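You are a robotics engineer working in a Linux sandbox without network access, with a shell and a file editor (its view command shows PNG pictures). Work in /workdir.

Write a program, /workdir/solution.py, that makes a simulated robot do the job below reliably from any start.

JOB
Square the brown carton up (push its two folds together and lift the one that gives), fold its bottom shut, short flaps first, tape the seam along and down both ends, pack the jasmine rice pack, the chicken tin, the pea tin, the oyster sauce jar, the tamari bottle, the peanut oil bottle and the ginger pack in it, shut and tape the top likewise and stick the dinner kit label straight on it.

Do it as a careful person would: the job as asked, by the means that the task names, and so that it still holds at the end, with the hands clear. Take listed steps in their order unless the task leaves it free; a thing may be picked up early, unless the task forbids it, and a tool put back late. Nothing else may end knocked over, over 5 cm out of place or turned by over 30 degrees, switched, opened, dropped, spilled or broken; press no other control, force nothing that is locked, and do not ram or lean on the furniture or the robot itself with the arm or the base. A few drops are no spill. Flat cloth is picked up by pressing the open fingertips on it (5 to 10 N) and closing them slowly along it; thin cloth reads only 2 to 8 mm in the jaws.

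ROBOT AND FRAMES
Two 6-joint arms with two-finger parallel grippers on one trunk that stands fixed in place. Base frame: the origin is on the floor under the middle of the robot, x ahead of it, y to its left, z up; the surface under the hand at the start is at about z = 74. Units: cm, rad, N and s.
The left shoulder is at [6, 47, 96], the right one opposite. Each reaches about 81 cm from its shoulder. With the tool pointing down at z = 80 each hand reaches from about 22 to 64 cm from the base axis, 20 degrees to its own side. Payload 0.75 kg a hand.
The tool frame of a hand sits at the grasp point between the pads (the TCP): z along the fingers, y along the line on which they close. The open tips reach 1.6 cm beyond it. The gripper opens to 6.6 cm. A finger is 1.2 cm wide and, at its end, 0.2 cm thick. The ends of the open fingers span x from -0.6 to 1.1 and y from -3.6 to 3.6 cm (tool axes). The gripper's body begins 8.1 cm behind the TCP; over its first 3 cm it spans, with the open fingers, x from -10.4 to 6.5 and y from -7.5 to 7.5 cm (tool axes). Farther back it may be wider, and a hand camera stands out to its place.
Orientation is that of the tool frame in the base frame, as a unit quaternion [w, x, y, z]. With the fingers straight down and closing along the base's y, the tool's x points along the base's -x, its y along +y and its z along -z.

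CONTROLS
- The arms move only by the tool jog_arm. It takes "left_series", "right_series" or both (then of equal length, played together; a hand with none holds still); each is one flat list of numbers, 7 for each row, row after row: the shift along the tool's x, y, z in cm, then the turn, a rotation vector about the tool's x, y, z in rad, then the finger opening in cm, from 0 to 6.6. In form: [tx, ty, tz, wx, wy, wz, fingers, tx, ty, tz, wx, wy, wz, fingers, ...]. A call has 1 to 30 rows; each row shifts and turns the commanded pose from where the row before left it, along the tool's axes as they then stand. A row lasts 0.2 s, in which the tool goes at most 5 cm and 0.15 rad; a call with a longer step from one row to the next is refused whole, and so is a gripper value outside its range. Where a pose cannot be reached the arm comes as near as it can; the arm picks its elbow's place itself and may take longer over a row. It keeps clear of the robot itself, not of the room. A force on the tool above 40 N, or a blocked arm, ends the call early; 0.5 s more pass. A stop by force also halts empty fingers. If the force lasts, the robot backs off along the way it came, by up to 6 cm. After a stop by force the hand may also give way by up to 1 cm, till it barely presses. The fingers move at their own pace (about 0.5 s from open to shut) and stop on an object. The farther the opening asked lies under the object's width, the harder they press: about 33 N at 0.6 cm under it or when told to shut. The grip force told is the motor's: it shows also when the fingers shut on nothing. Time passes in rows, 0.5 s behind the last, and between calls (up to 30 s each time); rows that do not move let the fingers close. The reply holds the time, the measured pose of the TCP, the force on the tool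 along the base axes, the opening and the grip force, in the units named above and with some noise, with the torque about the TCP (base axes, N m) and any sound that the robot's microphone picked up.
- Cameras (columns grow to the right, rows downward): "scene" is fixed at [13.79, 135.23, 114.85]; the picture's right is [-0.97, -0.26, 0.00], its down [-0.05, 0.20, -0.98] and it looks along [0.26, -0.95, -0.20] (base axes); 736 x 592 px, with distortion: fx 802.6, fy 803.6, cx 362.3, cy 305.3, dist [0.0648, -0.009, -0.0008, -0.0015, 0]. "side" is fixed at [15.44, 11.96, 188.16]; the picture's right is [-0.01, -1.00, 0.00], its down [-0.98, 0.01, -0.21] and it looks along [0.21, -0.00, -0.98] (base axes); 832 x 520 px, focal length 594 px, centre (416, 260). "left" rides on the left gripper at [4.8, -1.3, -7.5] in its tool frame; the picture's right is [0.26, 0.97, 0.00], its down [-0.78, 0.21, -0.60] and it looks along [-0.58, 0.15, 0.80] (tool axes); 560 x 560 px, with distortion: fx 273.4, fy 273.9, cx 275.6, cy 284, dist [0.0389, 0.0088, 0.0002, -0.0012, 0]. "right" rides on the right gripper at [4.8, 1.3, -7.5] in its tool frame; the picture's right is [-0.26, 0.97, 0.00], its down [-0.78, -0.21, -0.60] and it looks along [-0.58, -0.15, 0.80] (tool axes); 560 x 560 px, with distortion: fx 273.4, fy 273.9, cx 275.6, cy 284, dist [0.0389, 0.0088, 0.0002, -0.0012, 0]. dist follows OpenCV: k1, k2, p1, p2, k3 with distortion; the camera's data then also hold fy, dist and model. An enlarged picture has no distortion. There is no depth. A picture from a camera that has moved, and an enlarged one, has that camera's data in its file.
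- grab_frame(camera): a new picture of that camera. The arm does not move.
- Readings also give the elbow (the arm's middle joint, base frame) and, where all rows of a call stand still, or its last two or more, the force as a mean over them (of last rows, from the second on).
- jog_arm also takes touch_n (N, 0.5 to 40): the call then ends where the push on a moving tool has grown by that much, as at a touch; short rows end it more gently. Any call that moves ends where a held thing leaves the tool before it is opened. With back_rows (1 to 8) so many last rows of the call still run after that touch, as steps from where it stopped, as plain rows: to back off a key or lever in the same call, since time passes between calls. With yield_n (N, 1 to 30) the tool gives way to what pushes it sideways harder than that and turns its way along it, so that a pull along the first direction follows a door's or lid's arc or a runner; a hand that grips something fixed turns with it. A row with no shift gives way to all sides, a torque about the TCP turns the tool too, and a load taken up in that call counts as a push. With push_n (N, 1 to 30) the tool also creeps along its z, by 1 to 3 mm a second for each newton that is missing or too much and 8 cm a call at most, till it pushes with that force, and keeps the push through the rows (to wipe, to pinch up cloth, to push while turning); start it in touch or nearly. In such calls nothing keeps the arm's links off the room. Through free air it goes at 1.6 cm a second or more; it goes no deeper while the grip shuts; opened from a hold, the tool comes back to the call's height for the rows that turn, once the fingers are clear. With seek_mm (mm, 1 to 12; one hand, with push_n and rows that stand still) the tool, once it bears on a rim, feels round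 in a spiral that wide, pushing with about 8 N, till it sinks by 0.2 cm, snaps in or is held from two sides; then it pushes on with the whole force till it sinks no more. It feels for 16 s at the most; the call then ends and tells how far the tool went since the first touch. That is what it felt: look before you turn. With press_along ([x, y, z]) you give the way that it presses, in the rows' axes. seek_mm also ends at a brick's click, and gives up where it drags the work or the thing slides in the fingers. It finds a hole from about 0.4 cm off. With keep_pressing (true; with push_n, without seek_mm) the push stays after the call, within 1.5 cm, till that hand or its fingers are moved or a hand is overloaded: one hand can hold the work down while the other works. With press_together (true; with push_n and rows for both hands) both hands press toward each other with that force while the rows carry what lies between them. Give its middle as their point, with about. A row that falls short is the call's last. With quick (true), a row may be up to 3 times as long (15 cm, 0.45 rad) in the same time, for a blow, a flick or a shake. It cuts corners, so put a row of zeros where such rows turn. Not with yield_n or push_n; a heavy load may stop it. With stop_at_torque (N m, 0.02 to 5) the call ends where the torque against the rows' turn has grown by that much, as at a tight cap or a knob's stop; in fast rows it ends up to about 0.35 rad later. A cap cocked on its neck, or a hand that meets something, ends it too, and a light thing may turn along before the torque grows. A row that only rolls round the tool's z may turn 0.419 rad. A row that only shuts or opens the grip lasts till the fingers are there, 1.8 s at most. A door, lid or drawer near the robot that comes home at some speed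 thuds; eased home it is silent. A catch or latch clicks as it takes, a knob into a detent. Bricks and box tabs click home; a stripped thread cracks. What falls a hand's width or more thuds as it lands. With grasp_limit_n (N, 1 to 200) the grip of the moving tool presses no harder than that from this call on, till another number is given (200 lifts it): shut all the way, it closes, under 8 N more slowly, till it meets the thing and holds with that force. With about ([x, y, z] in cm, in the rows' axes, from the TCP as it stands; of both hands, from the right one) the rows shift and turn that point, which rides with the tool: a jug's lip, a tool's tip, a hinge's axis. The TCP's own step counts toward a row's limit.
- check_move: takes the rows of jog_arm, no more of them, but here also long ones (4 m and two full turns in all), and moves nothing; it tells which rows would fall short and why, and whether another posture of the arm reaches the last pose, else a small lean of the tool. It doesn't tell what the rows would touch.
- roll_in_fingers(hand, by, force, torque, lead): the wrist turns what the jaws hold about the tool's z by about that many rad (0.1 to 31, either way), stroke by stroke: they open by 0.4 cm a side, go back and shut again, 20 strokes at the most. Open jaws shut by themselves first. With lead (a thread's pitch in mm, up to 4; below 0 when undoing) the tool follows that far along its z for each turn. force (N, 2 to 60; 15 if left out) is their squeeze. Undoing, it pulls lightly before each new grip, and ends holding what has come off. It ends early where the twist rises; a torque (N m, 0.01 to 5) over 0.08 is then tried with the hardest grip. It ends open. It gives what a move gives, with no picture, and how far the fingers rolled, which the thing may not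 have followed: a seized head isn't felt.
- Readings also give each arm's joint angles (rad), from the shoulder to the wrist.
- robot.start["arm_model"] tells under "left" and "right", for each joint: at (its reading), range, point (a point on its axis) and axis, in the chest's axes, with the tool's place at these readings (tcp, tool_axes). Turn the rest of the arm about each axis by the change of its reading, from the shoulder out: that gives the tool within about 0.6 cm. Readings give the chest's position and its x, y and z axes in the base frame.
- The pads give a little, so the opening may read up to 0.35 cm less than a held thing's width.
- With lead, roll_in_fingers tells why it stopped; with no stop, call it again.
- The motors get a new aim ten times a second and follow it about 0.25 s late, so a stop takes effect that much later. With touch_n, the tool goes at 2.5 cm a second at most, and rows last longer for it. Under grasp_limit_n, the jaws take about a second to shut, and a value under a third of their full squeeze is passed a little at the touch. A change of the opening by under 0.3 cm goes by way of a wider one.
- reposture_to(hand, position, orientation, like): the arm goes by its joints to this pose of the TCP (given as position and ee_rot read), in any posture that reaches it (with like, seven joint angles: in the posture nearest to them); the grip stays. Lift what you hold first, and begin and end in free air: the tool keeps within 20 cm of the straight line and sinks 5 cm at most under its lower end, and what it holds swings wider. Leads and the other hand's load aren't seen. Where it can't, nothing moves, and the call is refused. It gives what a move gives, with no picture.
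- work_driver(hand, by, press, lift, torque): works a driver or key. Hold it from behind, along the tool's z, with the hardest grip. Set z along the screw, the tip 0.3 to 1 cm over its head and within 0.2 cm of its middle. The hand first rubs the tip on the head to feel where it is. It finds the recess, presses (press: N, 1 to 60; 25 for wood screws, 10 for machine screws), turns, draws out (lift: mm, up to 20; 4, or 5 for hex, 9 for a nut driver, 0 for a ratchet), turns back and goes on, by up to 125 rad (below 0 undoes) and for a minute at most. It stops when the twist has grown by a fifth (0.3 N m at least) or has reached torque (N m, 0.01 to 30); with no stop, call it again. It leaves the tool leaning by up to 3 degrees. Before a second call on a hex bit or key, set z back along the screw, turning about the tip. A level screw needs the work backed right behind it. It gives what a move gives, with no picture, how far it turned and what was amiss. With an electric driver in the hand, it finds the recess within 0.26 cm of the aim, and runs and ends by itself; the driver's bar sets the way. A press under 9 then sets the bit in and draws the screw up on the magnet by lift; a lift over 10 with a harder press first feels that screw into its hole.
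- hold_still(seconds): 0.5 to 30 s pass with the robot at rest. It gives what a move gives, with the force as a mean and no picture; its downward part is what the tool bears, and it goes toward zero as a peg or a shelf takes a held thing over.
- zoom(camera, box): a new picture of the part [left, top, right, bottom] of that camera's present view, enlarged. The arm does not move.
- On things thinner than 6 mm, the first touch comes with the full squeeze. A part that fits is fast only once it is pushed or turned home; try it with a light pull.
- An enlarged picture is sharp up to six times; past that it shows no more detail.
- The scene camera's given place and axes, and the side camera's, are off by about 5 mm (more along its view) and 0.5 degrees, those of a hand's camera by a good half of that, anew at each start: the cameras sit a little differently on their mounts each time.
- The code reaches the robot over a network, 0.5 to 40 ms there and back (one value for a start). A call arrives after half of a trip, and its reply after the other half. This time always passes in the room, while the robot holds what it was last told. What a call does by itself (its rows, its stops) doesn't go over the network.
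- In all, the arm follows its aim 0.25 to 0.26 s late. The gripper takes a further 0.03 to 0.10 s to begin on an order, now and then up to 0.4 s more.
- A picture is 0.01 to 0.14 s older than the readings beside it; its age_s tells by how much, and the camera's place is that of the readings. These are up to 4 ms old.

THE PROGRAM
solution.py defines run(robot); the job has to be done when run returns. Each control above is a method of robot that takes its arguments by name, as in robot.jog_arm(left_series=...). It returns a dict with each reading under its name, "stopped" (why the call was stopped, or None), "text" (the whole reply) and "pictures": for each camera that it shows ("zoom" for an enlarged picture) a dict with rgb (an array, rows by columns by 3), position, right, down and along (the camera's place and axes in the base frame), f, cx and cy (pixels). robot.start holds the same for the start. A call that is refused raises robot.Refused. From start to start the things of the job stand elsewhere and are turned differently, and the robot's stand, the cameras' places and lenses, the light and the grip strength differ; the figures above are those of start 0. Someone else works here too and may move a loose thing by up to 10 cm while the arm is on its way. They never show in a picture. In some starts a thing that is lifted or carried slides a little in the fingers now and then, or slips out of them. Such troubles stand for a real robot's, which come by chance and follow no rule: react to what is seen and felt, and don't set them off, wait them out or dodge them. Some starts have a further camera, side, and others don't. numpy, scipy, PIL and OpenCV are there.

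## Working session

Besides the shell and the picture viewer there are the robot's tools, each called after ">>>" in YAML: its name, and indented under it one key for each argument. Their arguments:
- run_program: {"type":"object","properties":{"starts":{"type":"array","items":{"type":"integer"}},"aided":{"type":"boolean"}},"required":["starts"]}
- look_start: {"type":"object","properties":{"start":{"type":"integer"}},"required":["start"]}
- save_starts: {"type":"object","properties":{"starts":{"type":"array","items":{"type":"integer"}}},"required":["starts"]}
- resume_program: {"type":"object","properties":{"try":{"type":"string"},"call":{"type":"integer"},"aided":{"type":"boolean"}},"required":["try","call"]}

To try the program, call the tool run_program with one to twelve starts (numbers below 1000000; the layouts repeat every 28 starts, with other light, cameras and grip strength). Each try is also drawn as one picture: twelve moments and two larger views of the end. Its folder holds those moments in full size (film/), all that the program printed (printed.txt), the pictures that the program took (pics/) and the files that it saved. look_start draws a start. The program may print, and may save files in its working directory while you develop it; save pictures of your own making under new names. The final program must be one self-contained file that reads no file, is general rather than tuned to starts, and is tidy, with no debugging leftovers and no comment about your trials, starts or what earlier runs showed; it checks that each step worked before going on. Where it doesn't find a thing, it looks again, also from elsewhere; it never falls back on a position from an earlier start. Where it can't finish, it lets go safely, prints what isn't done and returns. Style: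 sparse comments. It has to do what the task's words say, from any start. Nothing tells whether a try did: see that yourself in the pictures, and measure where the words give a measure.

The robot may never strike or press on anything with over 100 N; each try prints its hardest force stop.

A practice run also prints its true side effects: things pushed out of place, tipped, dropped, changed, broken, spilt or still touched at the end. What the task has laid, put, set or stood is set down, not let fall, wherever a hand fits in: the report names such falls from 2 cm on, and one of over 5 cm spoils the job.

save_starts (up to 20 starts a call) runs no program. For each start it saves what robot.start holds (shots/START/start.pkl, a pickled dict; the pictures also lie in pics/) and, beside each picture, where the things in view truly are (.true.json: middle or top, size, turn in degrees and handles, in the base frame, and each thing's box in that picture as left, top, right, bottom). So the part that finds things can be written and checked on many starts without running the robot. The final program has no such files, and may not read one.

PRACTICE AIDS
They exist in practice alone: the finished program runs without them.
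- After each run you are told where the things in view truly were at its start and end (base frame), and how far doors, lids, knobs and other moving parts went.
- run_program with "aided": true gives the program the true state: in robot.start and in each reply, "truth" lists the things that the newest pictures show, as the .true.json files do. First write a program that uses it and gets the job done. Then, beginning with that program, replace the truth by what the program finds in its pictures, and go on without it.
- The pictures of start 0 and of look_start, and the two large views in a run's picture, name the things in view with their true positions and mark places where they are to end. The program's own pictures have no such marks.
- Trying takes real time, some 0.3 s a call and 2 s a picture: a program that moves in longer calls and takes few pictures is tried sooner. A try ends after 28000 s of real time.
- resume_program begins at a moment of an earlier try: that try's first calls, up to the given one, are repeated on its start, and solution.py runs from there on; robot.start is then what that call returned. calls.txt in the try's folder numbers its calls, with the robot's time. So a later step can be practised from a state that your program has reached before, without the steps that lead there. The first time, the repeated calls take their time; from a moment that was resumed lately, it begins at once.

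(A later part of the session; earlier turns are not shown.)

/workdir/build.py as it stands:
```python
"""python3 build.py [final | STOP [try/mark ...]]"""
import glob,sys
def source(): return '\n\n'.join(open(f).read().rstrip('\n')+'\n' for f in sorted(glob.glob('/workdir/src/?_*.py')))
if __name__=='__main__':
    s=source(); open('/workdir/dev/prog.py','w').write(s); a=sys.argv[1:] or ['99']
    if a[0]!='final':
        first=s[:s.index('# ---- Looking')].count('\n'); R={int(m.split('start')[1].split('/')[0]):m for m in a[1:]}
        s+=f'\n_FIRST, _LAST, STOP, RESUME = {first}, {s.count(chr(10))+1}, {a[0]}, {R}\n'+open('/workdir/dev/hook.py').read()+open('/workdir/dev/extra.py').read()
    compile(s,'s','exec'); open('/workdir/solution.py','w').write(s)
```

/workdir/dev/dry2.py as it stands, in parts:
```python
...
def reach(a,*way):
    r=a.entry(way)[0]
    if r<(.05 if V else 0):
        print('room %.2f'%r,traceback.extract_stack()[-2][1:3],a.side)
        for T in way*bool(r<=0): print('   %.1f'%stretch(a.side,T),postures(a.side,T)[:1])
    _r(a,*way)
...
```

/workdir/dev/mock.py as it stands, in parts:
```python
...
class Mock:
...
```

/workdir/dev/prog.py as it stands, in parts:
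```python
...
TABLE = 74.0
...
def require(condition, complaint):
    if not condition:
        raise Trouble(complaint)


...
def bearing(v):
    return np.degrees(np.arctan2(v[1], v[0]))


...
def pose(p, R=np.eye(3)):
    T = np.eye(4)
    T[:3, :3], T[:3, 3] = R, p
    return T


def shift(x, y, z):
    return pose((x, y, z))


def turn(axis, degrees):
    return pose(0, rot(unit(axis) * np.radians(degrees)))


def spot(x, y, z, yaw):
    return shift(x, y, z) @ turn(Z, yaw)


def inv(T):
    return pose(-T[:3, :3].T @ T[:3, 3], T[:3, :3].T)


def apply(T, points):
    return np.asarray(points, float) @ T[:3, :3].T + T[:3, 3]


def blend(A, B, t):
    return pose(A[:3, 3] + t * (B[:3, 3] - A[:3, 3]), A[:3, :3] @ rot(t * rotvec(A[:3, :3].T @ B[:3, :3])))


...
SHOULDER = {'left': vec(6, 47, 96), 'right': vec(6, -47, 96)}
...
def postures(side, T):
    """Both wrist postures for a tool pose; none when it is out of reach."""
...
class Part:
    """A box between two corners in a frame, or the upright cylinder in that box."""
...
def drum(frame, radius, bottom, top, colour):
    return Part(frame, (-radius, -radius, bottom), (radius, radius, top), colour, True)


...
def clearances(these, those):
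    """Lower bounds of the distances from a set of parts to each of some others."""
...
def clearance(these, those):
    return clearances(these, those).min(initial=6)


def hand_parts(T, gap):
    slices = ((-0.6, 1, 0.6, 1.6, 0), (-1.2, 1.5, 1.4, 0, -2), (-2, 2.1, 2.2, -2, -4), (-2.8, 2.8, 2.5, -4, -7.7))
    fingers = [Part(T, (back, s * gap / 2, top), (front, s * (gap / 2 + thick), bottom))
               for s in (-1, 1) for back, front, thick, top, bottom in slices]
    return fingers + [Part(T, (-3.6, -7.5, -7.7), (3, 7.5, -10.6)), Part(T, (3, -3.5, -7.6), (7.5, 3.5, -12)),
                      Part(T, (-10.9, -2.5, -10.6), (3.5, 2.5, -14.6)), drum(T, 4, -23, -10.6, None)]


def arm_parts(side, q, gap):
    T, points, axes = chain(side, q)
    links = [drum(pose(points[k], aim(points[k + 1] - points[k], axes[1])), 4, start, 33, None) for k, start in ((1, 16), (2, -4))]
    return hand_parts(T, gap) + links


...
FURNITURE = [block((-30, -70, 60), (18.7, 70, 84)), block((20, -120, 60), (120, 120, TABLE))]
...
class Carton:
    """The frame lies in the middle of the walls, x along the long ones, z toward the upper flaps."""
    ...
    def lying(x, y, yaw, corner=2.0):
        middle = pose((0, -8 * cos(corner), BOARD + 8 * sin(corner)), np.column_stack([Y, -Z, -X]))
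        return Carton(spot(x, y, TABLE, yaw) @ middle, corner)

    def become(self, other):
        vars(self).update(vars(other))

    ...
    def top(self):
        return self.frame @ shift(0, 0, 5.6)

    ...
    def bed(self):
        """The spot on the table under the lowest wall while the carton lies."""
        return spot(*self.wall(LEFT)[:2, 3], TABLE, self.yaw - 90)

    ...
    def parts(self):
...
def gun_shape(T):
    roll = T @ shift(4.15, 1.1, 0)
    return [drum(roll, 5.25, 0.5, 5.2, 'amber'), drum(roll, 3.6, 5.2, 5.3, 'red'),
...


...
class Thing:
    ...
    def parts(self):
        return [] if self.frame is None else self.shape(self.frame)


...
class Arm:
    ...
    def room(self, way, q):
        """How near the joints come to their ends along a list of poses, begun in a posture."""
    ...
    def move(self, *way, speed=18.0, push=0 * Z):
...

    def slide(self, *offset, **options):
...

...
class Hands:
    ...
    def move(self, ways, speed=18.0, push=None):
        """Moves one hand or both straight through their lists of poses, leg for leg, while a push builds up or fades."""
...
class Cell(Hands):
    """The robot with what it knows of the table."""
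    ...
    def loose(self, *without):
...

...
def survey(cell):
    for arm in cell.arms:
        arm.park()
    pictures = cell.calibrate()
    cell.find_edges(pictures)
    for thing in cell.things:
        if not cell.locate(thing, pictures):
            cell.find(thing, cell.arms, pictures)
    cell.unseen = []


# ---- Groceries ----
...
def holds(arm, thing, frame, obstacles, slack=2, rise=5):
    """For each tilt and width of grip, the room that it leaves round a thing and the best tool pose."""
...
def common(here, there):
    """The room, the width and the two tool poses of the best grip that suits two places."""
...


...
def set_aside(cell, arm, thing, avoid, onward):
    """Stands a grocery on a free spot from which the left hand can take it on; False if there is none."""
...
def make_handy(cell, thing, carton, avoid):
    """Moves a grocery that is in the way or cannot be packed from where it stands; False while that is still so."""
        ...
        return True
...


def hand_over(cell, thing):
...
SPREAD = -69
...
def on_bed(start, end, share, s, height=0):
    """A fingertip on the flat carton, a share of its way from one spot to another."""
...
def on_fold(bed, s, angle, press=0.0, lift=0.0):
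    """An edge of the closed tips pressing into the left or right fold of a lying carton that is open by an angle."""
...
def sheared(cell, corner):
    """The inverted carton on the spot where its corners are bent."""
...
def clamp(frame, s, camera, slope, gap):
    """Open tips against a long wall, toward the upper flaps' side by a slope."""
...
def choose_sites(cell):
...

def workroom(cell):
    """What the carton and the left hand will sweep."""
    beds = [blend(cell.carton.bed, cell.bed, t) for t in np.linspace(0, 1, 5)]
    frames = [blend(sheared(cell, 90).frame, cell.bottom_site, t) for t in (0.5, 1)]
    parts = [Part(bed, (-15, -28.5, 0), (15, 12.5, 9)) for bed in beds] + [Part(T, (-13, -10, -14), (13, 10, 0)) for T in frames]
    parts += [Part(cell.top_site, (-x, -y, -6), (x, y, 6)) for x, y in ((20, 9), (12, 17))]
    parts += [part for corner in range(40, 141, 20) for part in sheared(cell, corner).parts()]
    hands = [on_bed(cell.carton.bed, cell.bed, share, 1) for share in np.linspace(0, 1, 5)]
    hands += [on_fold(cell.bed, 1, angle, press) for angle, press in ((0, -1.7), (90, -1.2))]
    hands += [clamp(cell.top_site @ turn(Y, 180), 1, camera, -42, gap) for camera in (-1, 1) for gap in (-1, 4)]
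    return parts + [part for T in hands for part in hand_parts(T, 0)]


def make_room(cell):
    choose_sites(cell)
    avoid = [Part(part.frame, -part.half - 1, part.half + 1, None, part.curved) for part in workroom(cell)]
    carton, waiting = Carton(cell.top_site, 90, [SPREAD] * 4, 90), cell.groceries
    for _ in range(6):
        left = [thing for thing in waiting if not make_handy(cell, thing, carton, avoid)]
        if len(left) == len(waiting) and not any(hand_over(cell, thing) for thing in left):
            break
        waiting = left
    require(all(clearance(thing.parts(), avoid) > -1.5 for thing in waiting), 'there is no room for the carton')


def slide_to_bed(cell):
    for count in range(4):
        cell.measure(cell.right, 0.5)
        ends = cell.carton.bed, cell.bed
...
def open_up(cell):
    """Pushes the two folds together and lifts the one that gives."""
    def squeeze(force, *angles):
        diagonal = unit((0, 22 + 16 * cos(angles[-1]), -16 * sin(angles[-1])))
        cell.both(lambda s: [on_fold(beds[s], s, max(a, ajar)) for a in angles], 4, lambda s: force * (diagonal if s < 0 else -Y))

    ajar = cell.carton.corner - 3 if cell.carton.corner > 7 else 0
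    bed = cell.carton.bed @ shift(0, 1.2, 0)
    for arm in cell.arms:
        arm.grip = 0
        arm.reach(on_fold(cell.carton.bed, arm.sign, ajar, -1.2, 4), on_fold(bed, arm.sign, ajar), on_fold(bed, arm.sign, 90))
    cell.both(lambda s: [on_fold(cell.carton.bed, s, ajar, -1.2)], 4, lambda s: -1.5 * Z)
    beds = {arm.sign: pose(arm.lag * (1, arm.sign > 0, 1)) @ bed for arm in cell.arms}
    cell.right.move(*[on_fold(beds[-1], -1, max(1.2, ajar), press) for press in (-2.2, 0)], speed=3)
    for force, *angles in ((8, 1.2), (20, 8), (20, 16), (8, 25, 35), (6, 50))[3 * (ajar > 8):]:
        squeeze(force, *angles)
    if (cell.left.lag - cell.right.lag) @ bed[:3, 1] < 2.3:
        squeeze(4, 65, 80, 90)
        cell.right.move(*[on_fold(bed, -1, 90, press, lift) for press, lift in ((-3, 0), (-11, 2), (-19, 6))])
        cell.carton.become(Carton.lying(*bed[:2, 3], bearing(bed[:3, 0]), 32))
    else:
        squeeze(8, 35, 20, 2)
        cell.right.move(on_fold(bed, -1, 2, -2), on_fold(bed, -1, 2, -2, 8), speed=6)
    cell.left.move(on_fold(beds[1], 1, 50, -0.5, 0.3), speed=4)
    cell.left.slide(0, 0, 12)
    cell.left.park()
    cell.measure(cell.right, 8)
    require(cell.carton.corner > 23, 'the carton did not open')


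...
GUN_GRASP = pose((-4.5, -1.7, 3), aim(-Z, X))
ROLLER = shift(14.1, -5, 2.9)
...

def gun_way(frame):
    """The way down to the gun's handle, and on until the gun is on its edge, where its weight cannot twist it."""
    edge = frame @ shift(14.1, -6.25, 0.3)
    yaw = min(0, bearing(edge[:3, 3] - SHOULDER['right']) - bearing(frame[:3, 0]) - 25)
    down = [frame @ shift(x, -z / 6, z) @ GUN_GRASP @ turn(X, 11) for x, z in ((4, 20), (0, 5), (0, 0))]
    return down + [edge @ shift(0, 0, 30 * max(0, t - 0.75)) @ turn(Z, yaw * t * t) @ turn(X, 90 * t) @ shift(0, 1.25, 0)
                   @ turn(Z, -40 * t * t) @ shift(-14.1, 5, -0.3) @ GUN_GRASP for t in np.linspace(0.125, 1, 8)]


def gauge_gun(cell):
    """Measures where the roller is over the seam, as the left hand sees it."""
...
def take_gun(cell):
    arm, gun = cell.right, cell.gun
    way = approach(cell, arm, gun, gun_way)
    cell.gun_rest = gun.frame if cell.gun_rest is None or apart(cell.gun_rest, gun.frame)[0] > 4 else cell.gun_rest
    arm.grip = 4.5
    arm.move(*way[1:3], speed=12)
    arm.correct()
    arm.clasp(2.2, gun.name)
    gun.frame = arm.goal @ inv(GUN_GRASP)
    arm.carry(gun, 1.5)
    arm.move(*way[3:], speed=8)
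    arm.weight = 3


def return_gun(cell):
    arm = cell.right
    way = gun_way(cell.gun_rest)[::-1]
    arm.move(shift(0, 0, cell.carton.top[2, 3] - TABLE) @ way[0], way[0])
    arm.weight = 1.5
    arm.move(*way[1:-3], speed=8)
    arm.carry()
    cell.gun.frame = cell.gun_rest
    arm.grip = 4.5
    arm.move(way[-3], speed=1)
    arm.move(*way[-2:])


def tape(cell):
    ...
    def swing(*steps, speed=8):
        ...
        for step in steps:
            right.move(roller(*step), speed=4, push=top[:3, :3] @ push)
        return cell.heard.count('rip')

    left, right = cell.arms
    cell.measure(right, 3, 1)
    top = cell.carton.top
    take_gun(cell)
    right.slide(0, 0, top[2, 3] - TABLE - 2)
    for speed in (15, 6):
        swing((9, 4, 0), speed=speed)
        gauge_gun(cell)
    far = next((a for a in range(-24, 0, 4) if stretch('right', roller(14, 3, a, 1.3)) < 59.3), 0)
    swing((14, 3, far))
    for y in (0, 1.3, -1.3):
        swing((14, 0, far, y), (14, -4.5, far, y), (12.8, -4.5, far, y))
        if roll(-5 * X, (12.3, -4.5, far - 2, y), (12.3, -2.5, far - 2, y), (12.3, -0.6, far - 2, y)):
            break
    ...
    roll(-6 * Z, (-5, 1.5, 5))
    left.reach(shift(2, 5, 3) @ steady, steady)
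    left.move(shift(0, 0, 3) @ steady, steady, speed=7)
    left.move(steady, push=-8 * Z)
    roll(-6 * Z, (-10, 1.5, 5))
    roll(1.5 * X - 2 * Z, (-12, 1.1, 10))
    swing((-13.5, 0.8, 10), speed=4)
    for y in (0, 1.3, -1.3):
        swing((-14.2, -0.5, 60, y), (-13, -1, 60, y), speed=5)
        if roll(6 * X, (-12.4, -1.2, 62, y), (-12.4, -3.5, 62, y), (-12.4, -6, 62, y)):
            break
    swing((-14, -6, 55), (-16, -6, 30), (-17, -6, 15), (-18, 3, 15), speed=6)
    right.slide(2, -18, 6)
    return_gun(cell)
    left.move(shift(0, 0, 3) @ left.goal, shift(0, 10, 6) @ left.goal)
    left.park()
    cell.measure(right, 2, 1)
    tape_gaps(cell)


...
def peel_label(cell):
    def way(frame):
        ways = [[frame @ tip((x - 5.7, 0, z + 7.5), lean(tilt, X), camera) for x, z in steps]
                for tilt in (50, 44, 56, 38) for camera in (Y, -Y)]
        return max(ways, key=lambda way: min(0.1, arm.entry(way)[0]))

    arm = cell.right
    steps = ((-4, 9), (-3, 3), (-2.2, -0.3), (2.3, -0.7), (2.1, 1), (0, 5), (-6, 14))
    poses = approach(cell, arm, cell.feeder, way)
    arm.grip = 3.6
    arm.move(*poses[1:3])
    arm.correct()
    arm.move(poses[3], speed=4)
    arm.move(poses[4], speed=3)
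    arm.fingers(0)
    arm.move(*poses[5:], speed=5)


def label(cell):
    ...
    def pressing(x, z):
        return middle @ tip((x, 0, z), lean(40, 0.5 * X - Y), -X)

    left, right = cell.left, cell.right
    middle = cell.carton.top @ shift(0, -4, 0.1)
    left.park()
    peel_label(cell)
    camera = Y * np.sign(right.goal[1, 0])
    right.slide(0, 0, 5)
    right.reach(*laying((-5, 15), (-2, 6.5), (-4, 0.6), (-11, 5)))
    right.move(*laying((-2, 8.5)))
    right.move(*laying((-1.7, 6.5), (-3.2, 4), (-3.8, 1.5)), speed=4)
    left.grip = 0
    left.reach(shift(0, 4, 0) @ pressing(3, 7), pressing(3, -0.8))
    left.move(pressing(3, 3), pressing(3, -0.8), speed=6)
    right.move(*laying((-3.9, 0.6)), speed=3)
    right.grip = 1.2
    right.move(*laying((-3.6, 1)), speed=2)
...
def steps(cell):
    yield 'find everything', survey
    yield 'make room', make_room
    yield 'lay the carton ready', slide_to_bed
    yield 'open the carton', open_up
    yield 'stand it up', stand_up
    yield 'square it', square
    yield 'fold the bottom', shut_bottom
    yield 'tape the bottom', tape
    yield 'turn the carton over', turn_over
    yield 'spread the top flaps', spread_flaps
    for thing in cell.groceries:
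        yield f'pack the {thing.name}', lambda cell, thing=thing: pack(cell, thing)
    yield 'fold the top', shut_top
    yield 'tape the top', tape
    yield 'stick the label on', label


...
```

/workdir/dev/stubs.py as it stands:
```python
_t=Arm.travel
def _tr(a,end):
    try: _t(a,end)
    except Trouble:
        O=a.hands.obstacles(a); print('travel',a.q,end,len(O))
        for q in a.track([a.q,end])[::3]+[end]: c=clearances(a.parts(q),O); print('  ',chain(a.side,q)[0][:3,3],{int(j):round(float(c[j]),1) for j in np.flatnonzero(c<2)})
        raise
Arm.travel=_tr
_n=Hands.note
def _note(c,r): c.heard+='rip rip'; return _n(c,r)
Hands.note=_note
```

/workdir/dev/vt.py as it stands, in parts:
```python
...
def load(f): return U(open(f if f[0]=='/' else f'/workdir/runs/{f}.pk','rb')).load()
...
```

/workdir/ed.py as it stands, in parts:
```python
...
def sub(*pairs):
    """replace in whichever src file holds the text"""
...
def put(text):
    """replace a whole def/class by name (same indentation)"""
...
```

View /workdir/v/a.jpg

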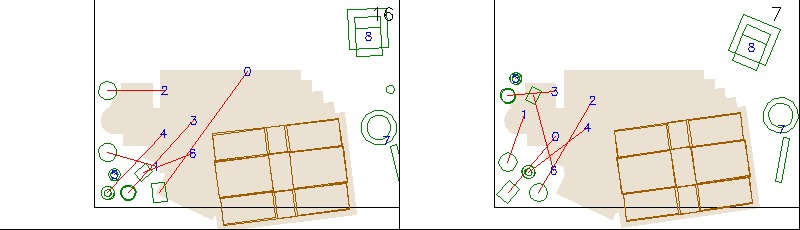

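```bash
cd /workdir; python3 - <<'E'
from ed import *
put('''
def gun_way(frame):
    """The way down to the gun's handle, and up by way of the gun's edge, where its weight cannot twist it."""
    edge = frame @ shift(14.1, -6.25, 0.3)
    yaw = min(0, bearing(edge[:3, 3] - SHOULDER['right']) - bearing(frame[:3, 0]) - 25)
    way = [frame @ shift(x, -z / 6, z) @ GUN_GRASP @ turn(X, 11) for x, z in ((4, 20), (0, 5), (0, 0))]
    way += [edge @ shift(0, 0, 30 * max(0, t - 0.75)) @ turn(Z, yaw * t * t) @ turn(X, 90 * t) @ shift(0, 1.25, 0)
            @ turn(Z, -40 * t * t) @ shift(-14.1, 5, -0.3) @ GUN_GRASP for t in np.linspace(0.125, 1, 8)]
    return way + [shift(0, 0, 17) @ way[-1]]
''')
sub("    right.slide(0, 0, top[2, 3] - TABLE - 2)\n","",
"arm.move(shift(0, 0, cell.carton.top[2, 3] - TABLE) @ way[0], way[0])","arm.move(*way[:2])","arm.move(*way[1:-3], speed=8)","arm.move(*way[2:-3], speed=8)",
"""    arm.move(*way[3:], speed=8)
    arm.weight = 3
""","""    arm.move(*way[3:-1], speed=8)
    arm.weight = 3
    arm.move(way[-1])
""")
E
cd dev; cat > k3.py <<'E'
from vt import *
from mock import Mock
c=Cell(Mock(0)); a=c.right; a.q=a.home
for f in sorted(glob.glob('/workdir/data/lay[0-9]*.pkl')):
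    d=pickle.load(open(f,'rb')); G=d['tape gun']; o=f.split('lay')[1][:-4]+' '+str(G[:2,3].round())+'%d'%bearing(G[:3,0])
    way=gun_way(G); print(o,[round(float(a.room(way,q)),2) for q in postures('right',way[0])],[postures('right',T)[1][3:].round(2).tolist() for T in way[:4]])
E
python3 k3.py
```

```text
0 [ 44. -34.]16 [-1.0, 0.1] [[-2.95, -1.35, -0.22], [-2.88, -0.83, -0.31], [-2.84, -0.69, -0.35], [-2.84, -0.71, -0.33]]
1 [ 47. -46.]1 [-1.0, 0.1] [[-2.95, -1.37, -0.28], [-2.89, -0.86, -0.36], [-2.85, -0.71, -0.4], [-2.85, -0.74, -0.38]]
14 [ 51. -23.]-1 [-1.0, 0.09] [[-2.96, -1.34, 0.32], [-2.91, -0.86, 0.3], [-2.89, -0.75, 0.28], [-2.89, -0.77, 0.28]]
15 [ 46. -34.]7 [-1.0, 0.11] [[-2.94, -1.33, -0.07], [-2.88, -0.82, -0.14], [-2.83, -0.68, -0.18], [-2.84, -0.7, -0.17]]
16 [ 40. -52.]14 [-1.0, 0.07] [[-2.98, -1.4, -0.65], [-2.94, -0.88, -0.76], [-2.9, -0.71, -0.8], [-2.9, -0.74, -0.77]]
2 [ 51. -48.]10 [-1.0, 0.09] [[-2.96, -1.49, -0.42], [-2.93, -0.98, -0.5], [-2.9, -0.85, -0.52], [-2.9, -0.88, -0.5]]
20 [ 40. -34.]9 [-1.0, 0.11] [[-2.94, -1.27, -0.1], [-2.85, -0.73, -0.19], [-2.78, -0.57, -0.25], [-2.79, -0.59, -0.23]]
21 [ 43. -38.]-14 [-1.0, 0.11] [[-2.94, -1.21, 0.21], [-2.85, -0.67, 0.17], [-2.78, -0.51, 0.1], [-2.78, -0.53, 0.11]]
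25 [ 46. -49.]9 [-1.0, 0.09] [[-2.96, -1.42, -0.46], [-2.92, -0.91, -0.55], [-2.88, -0.76, -0.58], [-2.88, -0.79, -0.56]]
26 [ 46. -33.]10 [-1.0, 0.11] [[-2.94, -1.34, -0.11], [-2.88, -0.83, -0.18], [-2.84, -0.7, -0.22], [-2.84, -0.72, -0.21]]
3 [ 47. -38.]26 [-1.0, 0.08] [[-2.97, -1.45, -0.47], [-2.93, -0.94, -0.57], [-2.9, -0.8, -0.59], [-2.9, -0.83, -0.57]]
4 [ 46. -28.]10 [-1.0, 0.11] [[-2.94, -1.32, 0.01], [-2.88, -0.82, -0.05], [-2.84, -0.68, -0.08], [-2.84, -0.7, -0.07]]
5 [ 47. -36.]5 [-1.0, 0.11] [[-2.94, -1.34, -0.09], [-2.88, -0.82, -0.16], [-2.84, -0.68, -0.2], [-2.84, -0.71, -0.19]]
7 [ 43. -51.]-9 [-1.0, 0.1] [[-2.95, -1.31, -0.21], [-2.87, -0.78, -0.3], [-2.81, -0.62, -0.35], [-2.82, -0.65, -0.33]]
9 [ 48. -49.]-1 [-1.0, 0.1] [[-2.95, -1.39, -0.28], [-2.9, -0.88, -0.36], [-2.86, -0.74, -0.4], [-2.86, -0.77, -0.38]]
```

```bash
cd /workdir; python3 - <<'E'
from ed import *
sub("GUN_GRASP @ turn(X, 11) for x, z","GUN_GRASP @ turn(X, 11 + z / 2) for x, z")
E
cd dev; cat > r1.py <<'E'
from vt import *
import layouts
from mock import Mock
for k in map(int,sys.argv[1:]):
    c=Cell(Mock(k)); T=layouts.load(k); t=T['brown carton']; c.carton=Carton.lying(*t['centre'][:2],t['yaw']+90)
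    d=pickle.load(open(f'/workdir/data/lay{k}.pkl','rb')); c.edge,c.front=d['edge'],d['front']
    for th in c.things: th.frame=d[th.name]
    choose_sites(c); W=workroom(c); print(k,c.bed[:2,3],c.carton.bed[:2,3],len(W))
    for th in c.groceries: g=clearances(th.parts(),W); print(th.name,th.frame[:2,3],{int(j):round(float(g[j]),1) for j in np.flatnonzero(g<1)})
E
python3 r1.py 16 | cut -c1-220; grep -E 'placed|RETRY' ../runs/064_start16/log.txt
```

```text
16 [46.  2.] [ 30.1 -13. ] 213
jasmine rice pack [ 60.6 -10.9] {3: -0.0, 4: -3.7, 7: 0.4}
chicken tin [32.59 15.73] {4: -1.5, 7: 0.8, 8: -1.8, 74: -1.2, 77: -1.7}
pea tin [54.91 13.48] {3: -0.4, 4: -3.7, 8: 0.1}
oyster sauce jar [46.32  4.82] {1: -1.9, 2: -4.8, 3: -5.1, 4: -5.1, 5: -0.6, 6: 0.8, 7: -2.9, 8: -6.7, 11: -0.8, 14: -0.6, 23: -0.8, 26: -1.1, 35: -0.8, 38: -2.4, 47: 0.4, 50: -0.8, 62: 0.4, 74: 0.4, 117: -0.3, 118: -0.5
tamari bottle [42.37 13.67] {3: 0.9, 4: -2.8, 8: -4.3, 126: -0.0, 138: -0.5, 141: 0.9, 142: 0.5, 143: 0.3, 144: 0.5, 154: 0.5, 155: -0.2, 156: -0.8, 158: 0.4, 159: -0.2, 160: -0.8, 161: 0.0, 162: -0.1, 182: 0.6, 202: 0.6
peanut oil bottle [30.24 28.13] {}
ginger pack [36.62  5.13] {1: -0.9, 2: -4.3, 3: -6.0, 4: -6.0, 5: -2.8, 6: -3.3, 7: -6.2, 8: -6.2, 38: -0.6, 50: -2.5, 62: -1.0, 77: 0.8, 99: 1.0, 100: 0.3, 106: 0.3, 107: -0.7, 108: -0.2, 109: 1.0, 110: 0.1, 111: -0.7, 
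  placed 88 (37.0,30.0) chic(-0.1,-0.3)
  placed 102 (55.0,30.0) pea (-0.2,-0.5)
  placed 116 (25.0,24.0) oyst(-0.0,-0.1)
  placed 130 (24.9,30.1) tama(-0.2,0.2)
  placed 144 (30.8,19.7) ging(-0.3,-0.1)-1
  placed 159 (25.0,15.0) jasm(-0.7,-0.4)4
  RETRY 159 there is no room for the carton [('make_room', 1239)]
  placed 175 (56.5,22.5) ging(-0.8,-1.6)1
  placed 189 (31.1,20.9) jasm(0.1,-0.3)-0
  RETRY 229 the flat carton does not slide [('slide_to_bed', 1256)]
```

```bash
cd /workdir; python3 - <<'E'
from ed import *
sub("    for _ in range(6):\n        left = [thing","    for _ in range(14):\n        left = [thing")
E
cd dev; python3 dry2.py -v 0 2 7 14 16 21 2>&1 | cut -c1-520 | grep -v '^eye'
```

```text
room 0.00 (1306, 'stand_up') right
MOCK: limit/jump right [1.34, 1.15, 0.92, 1.52, -0.58, -0.08] [1.33, 1.22, 0.8, 1.61, -0.57, -0.18]
MOCK: limit/jump right [1.33, 1.22, 0.8, 1.61, -0.57, -0.18] [1.33, 1.22, 0.8, 1.61, -0.57, -0.18]
0: 4 74 20 25 23[stand it up plat -2.1 [1307, 486]] 18 81 101 33 31 24 21[pack the chicken tin thing -1.0 [1690, 1167]] 22[pack the pea tin thing -0.1 [1690, 1167]] 21 18 22[pack the peanut oil bottle thing -0.2 [1690, 1167]] 20 50 108[tape the top plat -4.9 [1604, 1571]] 63[stick the label on hh -0.7 [1666, 486]] | 779s 420 calls 58 pics cpu 19
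2: 4 48 16 28 21[stand it up plat -2.2 [1307, 486]] 18 79 104 33 31 25 20[pack the chicken tin thing -1.3 [1690, 1167]] 28 19 18 19[pack the peanut oil bottle thing -0.5 [1690, 1167]] 24 50 113[tape the top plat -4.5 [1604, 1571]] 67[stick the label on hh -0.8 [1666, 486]] | 767s 399 calls 54 pics cpu 18
7: 5 86 19 28 21[stand it up plat -2.2 [1307, 486]] 17 79 103 33 31 25 27[pack the chicken tin thing -0.4 [1690, 1167]] 24 22 19 20 19 50 110[tape the top plat -4.6 [1604, 1571]] 64[stick the label on hh -0.3 [1666, 486]] | 802s 432 calls 60 pics cpu 21
room 0.05 (1306, 'stand_up') right
14: 4 51 16 27 23[stand it up plat -2.1 [1307, 486]] 19 83 101 33 31 24 21[pack the chicken tin thing -0.9 [1690, 1167]] 20[pack the pea tin thing -0.1 [1690, 1167]] 22 20 22[pack the peanut oil bottle thing -0.2 [1690, 1167]] 21 50 109[tape the top plat -4.5 [1604, 1571]] 62[stick the label on hh -0.7 [1666, 486]] | 759s 398 calls 54 pics cpu 17
16: 5 FAIL make room: there is no room for the carton [('make_room', 1250)] | 90s 75 calls 12 pics cpu 8
21: 4 69 17 27 21[stand it up plat -2.1 [1307, 486]] 18 79 102 38 31 25 31[pack the chicken tin thing -0.5 [1690, 1167]] 31[pack the pea tin thing -0.3 [1690, 1167]] 20 21 24[pack the peanut oil bottle thing -0.2 [1690, 1167]] 22 50 108[tape the top plat -5.0 [1604, 1571]] 64[stick the label on hh -0.7 [1666, 486]] | 804s 414 calls 56 pics cpu 19
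```

```bash
cd /workdir; python3 - <<'E'
from ed import *
sub("cell.carton.become(Carton.lying(*bed[:2, 3], bearing(bed[:3, 0]), 32))","cell.carton.become(Carton.lying(*apply(bed, -4 * Y)[:2], bearing(bed[:3, 0]), 30))")
E
cd dev; sed -n '1571p;1604p' prog.py; cat > k3.py <<'E'
from vt import *
def roller(top,x,z,a,y=0): return top@pose((x,y,z),np.column_stack([-Z,X,-Y]))@turn(Z,a)@inv(inv(GUN_GRASP)@ROLLER)
top=spot(39,-1,85.4,-25)
for s in ((-12.4,-6,62),(-12.4,-5,56),(-14,-6,55),(-16,-6,30),(-17,-6,15),(-18,3,15),(14,-4.5,-24)):
    T=roller(top,*s); q=postures('right',T)[1]; print(s,T[:3,3],clearances(FURNITURE[:1],arm_parts('right',q,2.2)+gun_shape(T@inv(GUN_GRASP)))[8:],q)
E
python3 k3.py; cat >> stubs.py <<'E'
if '-r' in sys.argv:
    _p=prog.place
    def _pl(a,T,r): t=a.held; _p(a,T,r); print('placed',a.side,t.name,t.frame[:2,3])
    prog.place=_pl
E
python3 dry2.py -r -n2 16
```

```text
            right.move(roller(*step), speed=4, push=top[:3, :3] @ push)
        if roll(6 * X, (-12.4, -1.2, 62, y), (-12.4, -3.5, 62, y), (-12.4, -6, 62, y)):
(-12.4, -6, 62) [14.24 10.44 91.05] [-0.98  0.43  3.2   3.05  6.    2.35  0.96  2.55  4.99  6.  ] [ 1.58  0.65  1.91  0.51 -1.06 -1.35]
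(-12.4, -5, 56) [15.42  9.89 93.54] [1.64 2.44 5.51 5.54 6.   4.77 2.76 4.34 6.   6.  ] [ 1.55  0.58  1.94  0.49 -1.01 -1.26]
(-14, -6, 55) [14.18 10.47 92.77] [0.91 1.6  4.72 4.77 6.   4.01 1.24 2.81 6.   5.38] [ 1.58  0.61  1.92  0.53 -1.02 -1.26]
(-16, -6, 30) [18.62  8.39 97.16] [6.   4.91 6.   6.   6.   6.   2.93 4.42 6.   3.57] [ 1.46  0.45  2.    0.41 -0.93 -0.78]
(-17, -6, 15) [22.08  6.78 98.22] [6.   6.   6.   6.   6.   6.   3.5  4.96 6.   2.66] [ 1.36  0.4   2.04  0.29 -0.9  -0.45]
(-18, 3, 15) [ 21.17   7.2  107.22] [6.   6.   6.   6.   6.   6.   6.   6.   6.   3.15] [ 1.39  0.21  1.96  0.43 -0.64 -0.61]
(14, -4.5, -24) [ 61.23 -11.48  96.55] [6. 6. 6. 6. 6. 6. 6. 6. 6. 6.] [ 0.36  0.77  1.4  -1.05 -0.94  1.22]
placed left chicken tin [36.83 30.1 ]
placed left pea tin [54.92 30.03]
placed left oyster sauce jar [24.9  24.02]
placed left tamari bottle [24.9  30.08]
placed left ginger pack [30.93 19.58]
placed right jasmine rice pack [25.01 14.94]
16: 5 FAIL make room: there is no room for the carton [('make_room', 1250)] | 90s 75 calls 12 pics cpu 7
```

```bash
cd /workdir; python3 - <<'E'
from ed import *
sub("swing((-14.2, -0.5, 60, y), (-13, -1, 60, y), speed=5)","swing((-14.2, -0.5, 57, y), (-13, -1, 57, y), speed=5)",
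"(-12.4, -1.2, 62, y), (-12.4, -3.5, 62, y), (-12.4, -6, 62, y)","(-12.4, -1.2, 59, y), (-12.4, -3, 59, y), (-12.4, -5, 58, y)",
"swing((-14, -6, 55), (-16, -6, 30), (-17, -6, 15), (-18, 3, 15), speed=6)","swing((-14, -5, 52), (-16, -5, 30), (-17, -5, 15), (-18, 4, 15), speed=6)")
put('''
def make_room(cell):
    def stow(thing):
        return clearance(thing.parts(), avoid) < -0.5 and set_aside(cell, cell.left, thing, avoid, None)

    choose_sites(cell)
    avoid = [Part(part.frame, -part.half - 1, part.half + 1, None, part.curved) for part in workroom(cell)]
    carton, waiting = Carton(cell.top_site, 90, [SPREAD] * 4, 90), cell.groceries
    for _ in range(12):
        left = [thing for thing in waiting if not make_handy(cell, thing, carton, avoid)]
        if len(left) == len(waiting) and not any(stow(thing) or hand_over(cell, thing) for thing in left):
            break
        waiting = left
    require(all(clearance(thing.parts(), avoid) > -1.5 for thing in waiting), 'there is no room for the carton')
''')
E
cd dev; python3 dry2.py -r 16 | tail -12; cd ..; python3 build.py
```

```text
placed left chicken tin [36.83 30.1 ]
placed left pea tin [54.92 30.03]
placed left oyster sauce jar [24.9  24.02]
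placed left tamari bottle [24.9  30.08]
placed left ginger pack [30.93 19.58]
placed right jasmine rice pack [25.01 14.94]
16: 5 FAIL make room: there is no room for the carton [('make_room', 1253)] | 90s 75 calls 12 pics cpu 9
```

```bash
cd /workdir/dev; cat >> stubs.py <<'E'
    _f=prog.free_spots
    def _fs(c,t,a):
        r=_f(c,t,a); h=holds(c.left,t,t.frame,c.loose(t)); print('  spots',t.name,len(r),'here %.1f'%common(h,h)[0],[f[:2,3].tolist() for f in r[:5]]); return r
    prog.free_spots=_fs
E
python3 dry2.py -r -n2 16 | tail -9
```

```text
  spots ginger pack 38 here 2.0 [[31.0, 19.5], [31.0, 21.0], [29.5, 18.0], [32.5, 22.5], [61.0, 25.5]]
placed left ginger pack [30.93 19.58]
  spots jasmine rice pack 0 here -1.0 []
  spots jasmine rice pack 0 here -1.0 []
  spots jasmine rice pack 441 here -1.0 [[46.0, 30.0], [46.0, 28.5], [44.5, 27.0], [46.0, 27.0], [44.5, 30.0]]
placed right jasmine rice pack [25.01 14.94]
  spots jasmine rice pack 0 here 1.9 []
  spots jasmine rice pack 0 here 1.9 []
16: 5 FAIL make room: there is no room for the carton [('make_room', 1253)] | 90s 75 calls 12 pics cpu 9
```

```bash
cd /workdir/dev; cat >> r1.py <<'E'
    for xy in ((25,15),(25,18),(45,30),(61,28),(61,22),(56,22)):
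        g=clearances([drum(shift(*xy,74),3.1,0,8.8,None)],W); j=g.argmin(); print(xy,j,g[j].round(1),W[j].frame[:3,3],W[j].half)
E
python3 r1.py 16 | tail -6
```

```text
(25, 15) 7 -3.5 [39.  -1.  79.8] [20.  9.  6.]
(25, 18) 7 -0.7 [39.  -1.  79.8] [20.  9.  6.]
(45, 30) 149 -1.0 [46.55 20.88 83.02] [3.3  7.5  1.45]
(61, 28) 151 1.9 [49.95 22.81 85.88] [7.2 2.5 2. ]
(61, 22) 163 0.7 [49.95 20.21 84.6 ] [7.2 2.5 2. ]
(56, 22) 163 -1.4 [49.95 20.21 84.6 ] [7.2 2.5 2. ]
```

```bash
cd /workdir; python3 - <<'E'
from ed import *
put('''
def workroom(cell):
    """What the carton and the left hand will sweep until the bottom is shut."""
    beds = [blend(cell.carton.bed, cell.bed, t) for t in np.linspace(0, 1, 5)]
    frames = [blend(sheared(cell, 90).frame, cell.bottom_site, t) for t in (0.5, 1)]
    parts = [Part(bed, (-15, -28.5, 0), (15, 12.5, 9)) for bed in beds] + [Part(T, (-13, -10, -14), (13, 10, 0)) for T in frames]
    parts += [part for corner in range(40, 141, 20) for part in sheared(cell, corner).parts()]
    hands = [on_bed(cell.carton.bed, cell.bed, share, 1) for share in np.linspace(0, 1, 5)]
    hands += [on_fold(cell.bed, 1, angle, press) for angle, press in ((0, -1.7), (90, -1.2))]
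    return parts + [part for T in hands for part in hand_parts(T, 0)]


def packing_room(cell):
    hands = [clamp(cell.top_site @ turn(Y, 180), 1, camera, -42, gap) for camera in (-1, 1) for gap in (-1, 4)]
    parts = [Part(cell.top_site, (-x, -y, -6), (x, y, 6)) for x, y in ((20, 9), (12, 17))]
    return parts + [part for T in hands for part in hand_parts(T, 0)]
''')
put('''
def make_room(cell, needed):
    """Clears what is needed now, and as far as it can leaves the groceries ready for packing."""
    def stow(thing):
        return clearance(thing.parts(), needed) < -0.5 and set_aside(cell, cell.left, thing, needed, None)

    needed, later = ([Part(part.frame, -part.half - 1, part.half + 1, None, part.curved) for part in parts]
                     for parts in (needed, packing_room(cell)))
    carton, waiting = Carton(cell.top_site, 90, [SPREAD] * 4, 90), cell.groceries
    for _ in range(12):
        left = [thing for thing in waiting if not make_handy(cell, thing, carton, needed + later)]
        if len(left) == len(waiting) and not any(stow(thing) or hand_over(cell, thing) for thing in left):
            break
        waiting = left
    require(all(clearance(thing.parts(), needed) > -1.5 for thing in waiting), 'there is no room for the carton')
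''')
sub("    yield 'make room', make_room\n","    choose_sites(cell)\n    yield 'make room', lambda cell: make_room(cell, workroom(cell))\n",
"    yield 'turn the carton over'","    yield 'make room for packing', lambda cell: make_room(cell, packing_room(cell))\n    yield 'turn the carton over'")
sub("    choose_sites(cell)\n    yield","    yield","    cell.unseen = []\n","    cell.unseen = []\n    choose_sites(cell)\n")
E
cd dev; python3 dry2.py 16 7 1 25| tail -12; cd ..; python3 build.py
```

```text
16: 5 85 21 28 20 18 79 102 24 34 31 24 26 34 19 24 21 30 50 110 FAIL stick the label on: the right wrist is at its end [('label', 1666), ('slide', 489), ('move', 486), ('move', 620)] | 809s 441 calls 64 pics cpu 21
7: 5 86 19 28 21 17 79 103 0 33 31 25 27 24 22 19 20 19 50 109 64 | 801s 432 calls 60 pics cpu 18
1: 5 94 19 28 20 18 79 103 0 33 31 25 20 22 19 22 19 19 50 109 64 | 800s 432 calls 60 pics cpu 17
25: 5 88 17 28 20 18 79 104 0 33 31 23 22 25 20 19 19 20 50 114 65 | 799s 424 calls 58 pics cpu 24
```

```bash
cd /workdir; python3 - <<'E'
from ed import *
sub("(0, 5), (-6, 14))","(0, 5), (-6, 14), (-7, 19))","    right.slide(0, 0, 5)\n    right.reach(*laying","    right.reach(*laying")
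E
cd dev; python3 dry2.py 16 3| tail -12; cd ..; python3 build.py
```

```text
16: 5 85 21 28 20 18 79 102 24 34 31 24 26 34 19 24 21 30 50 110 67 | 854s 462 calls 64 pics cpu 21
3: 4 102 26 27 21 18 79 102 0 33 31 27 22 31 19 21 21 22 50 112 63 | 831s 447 calls 62 pics cpu 20
```

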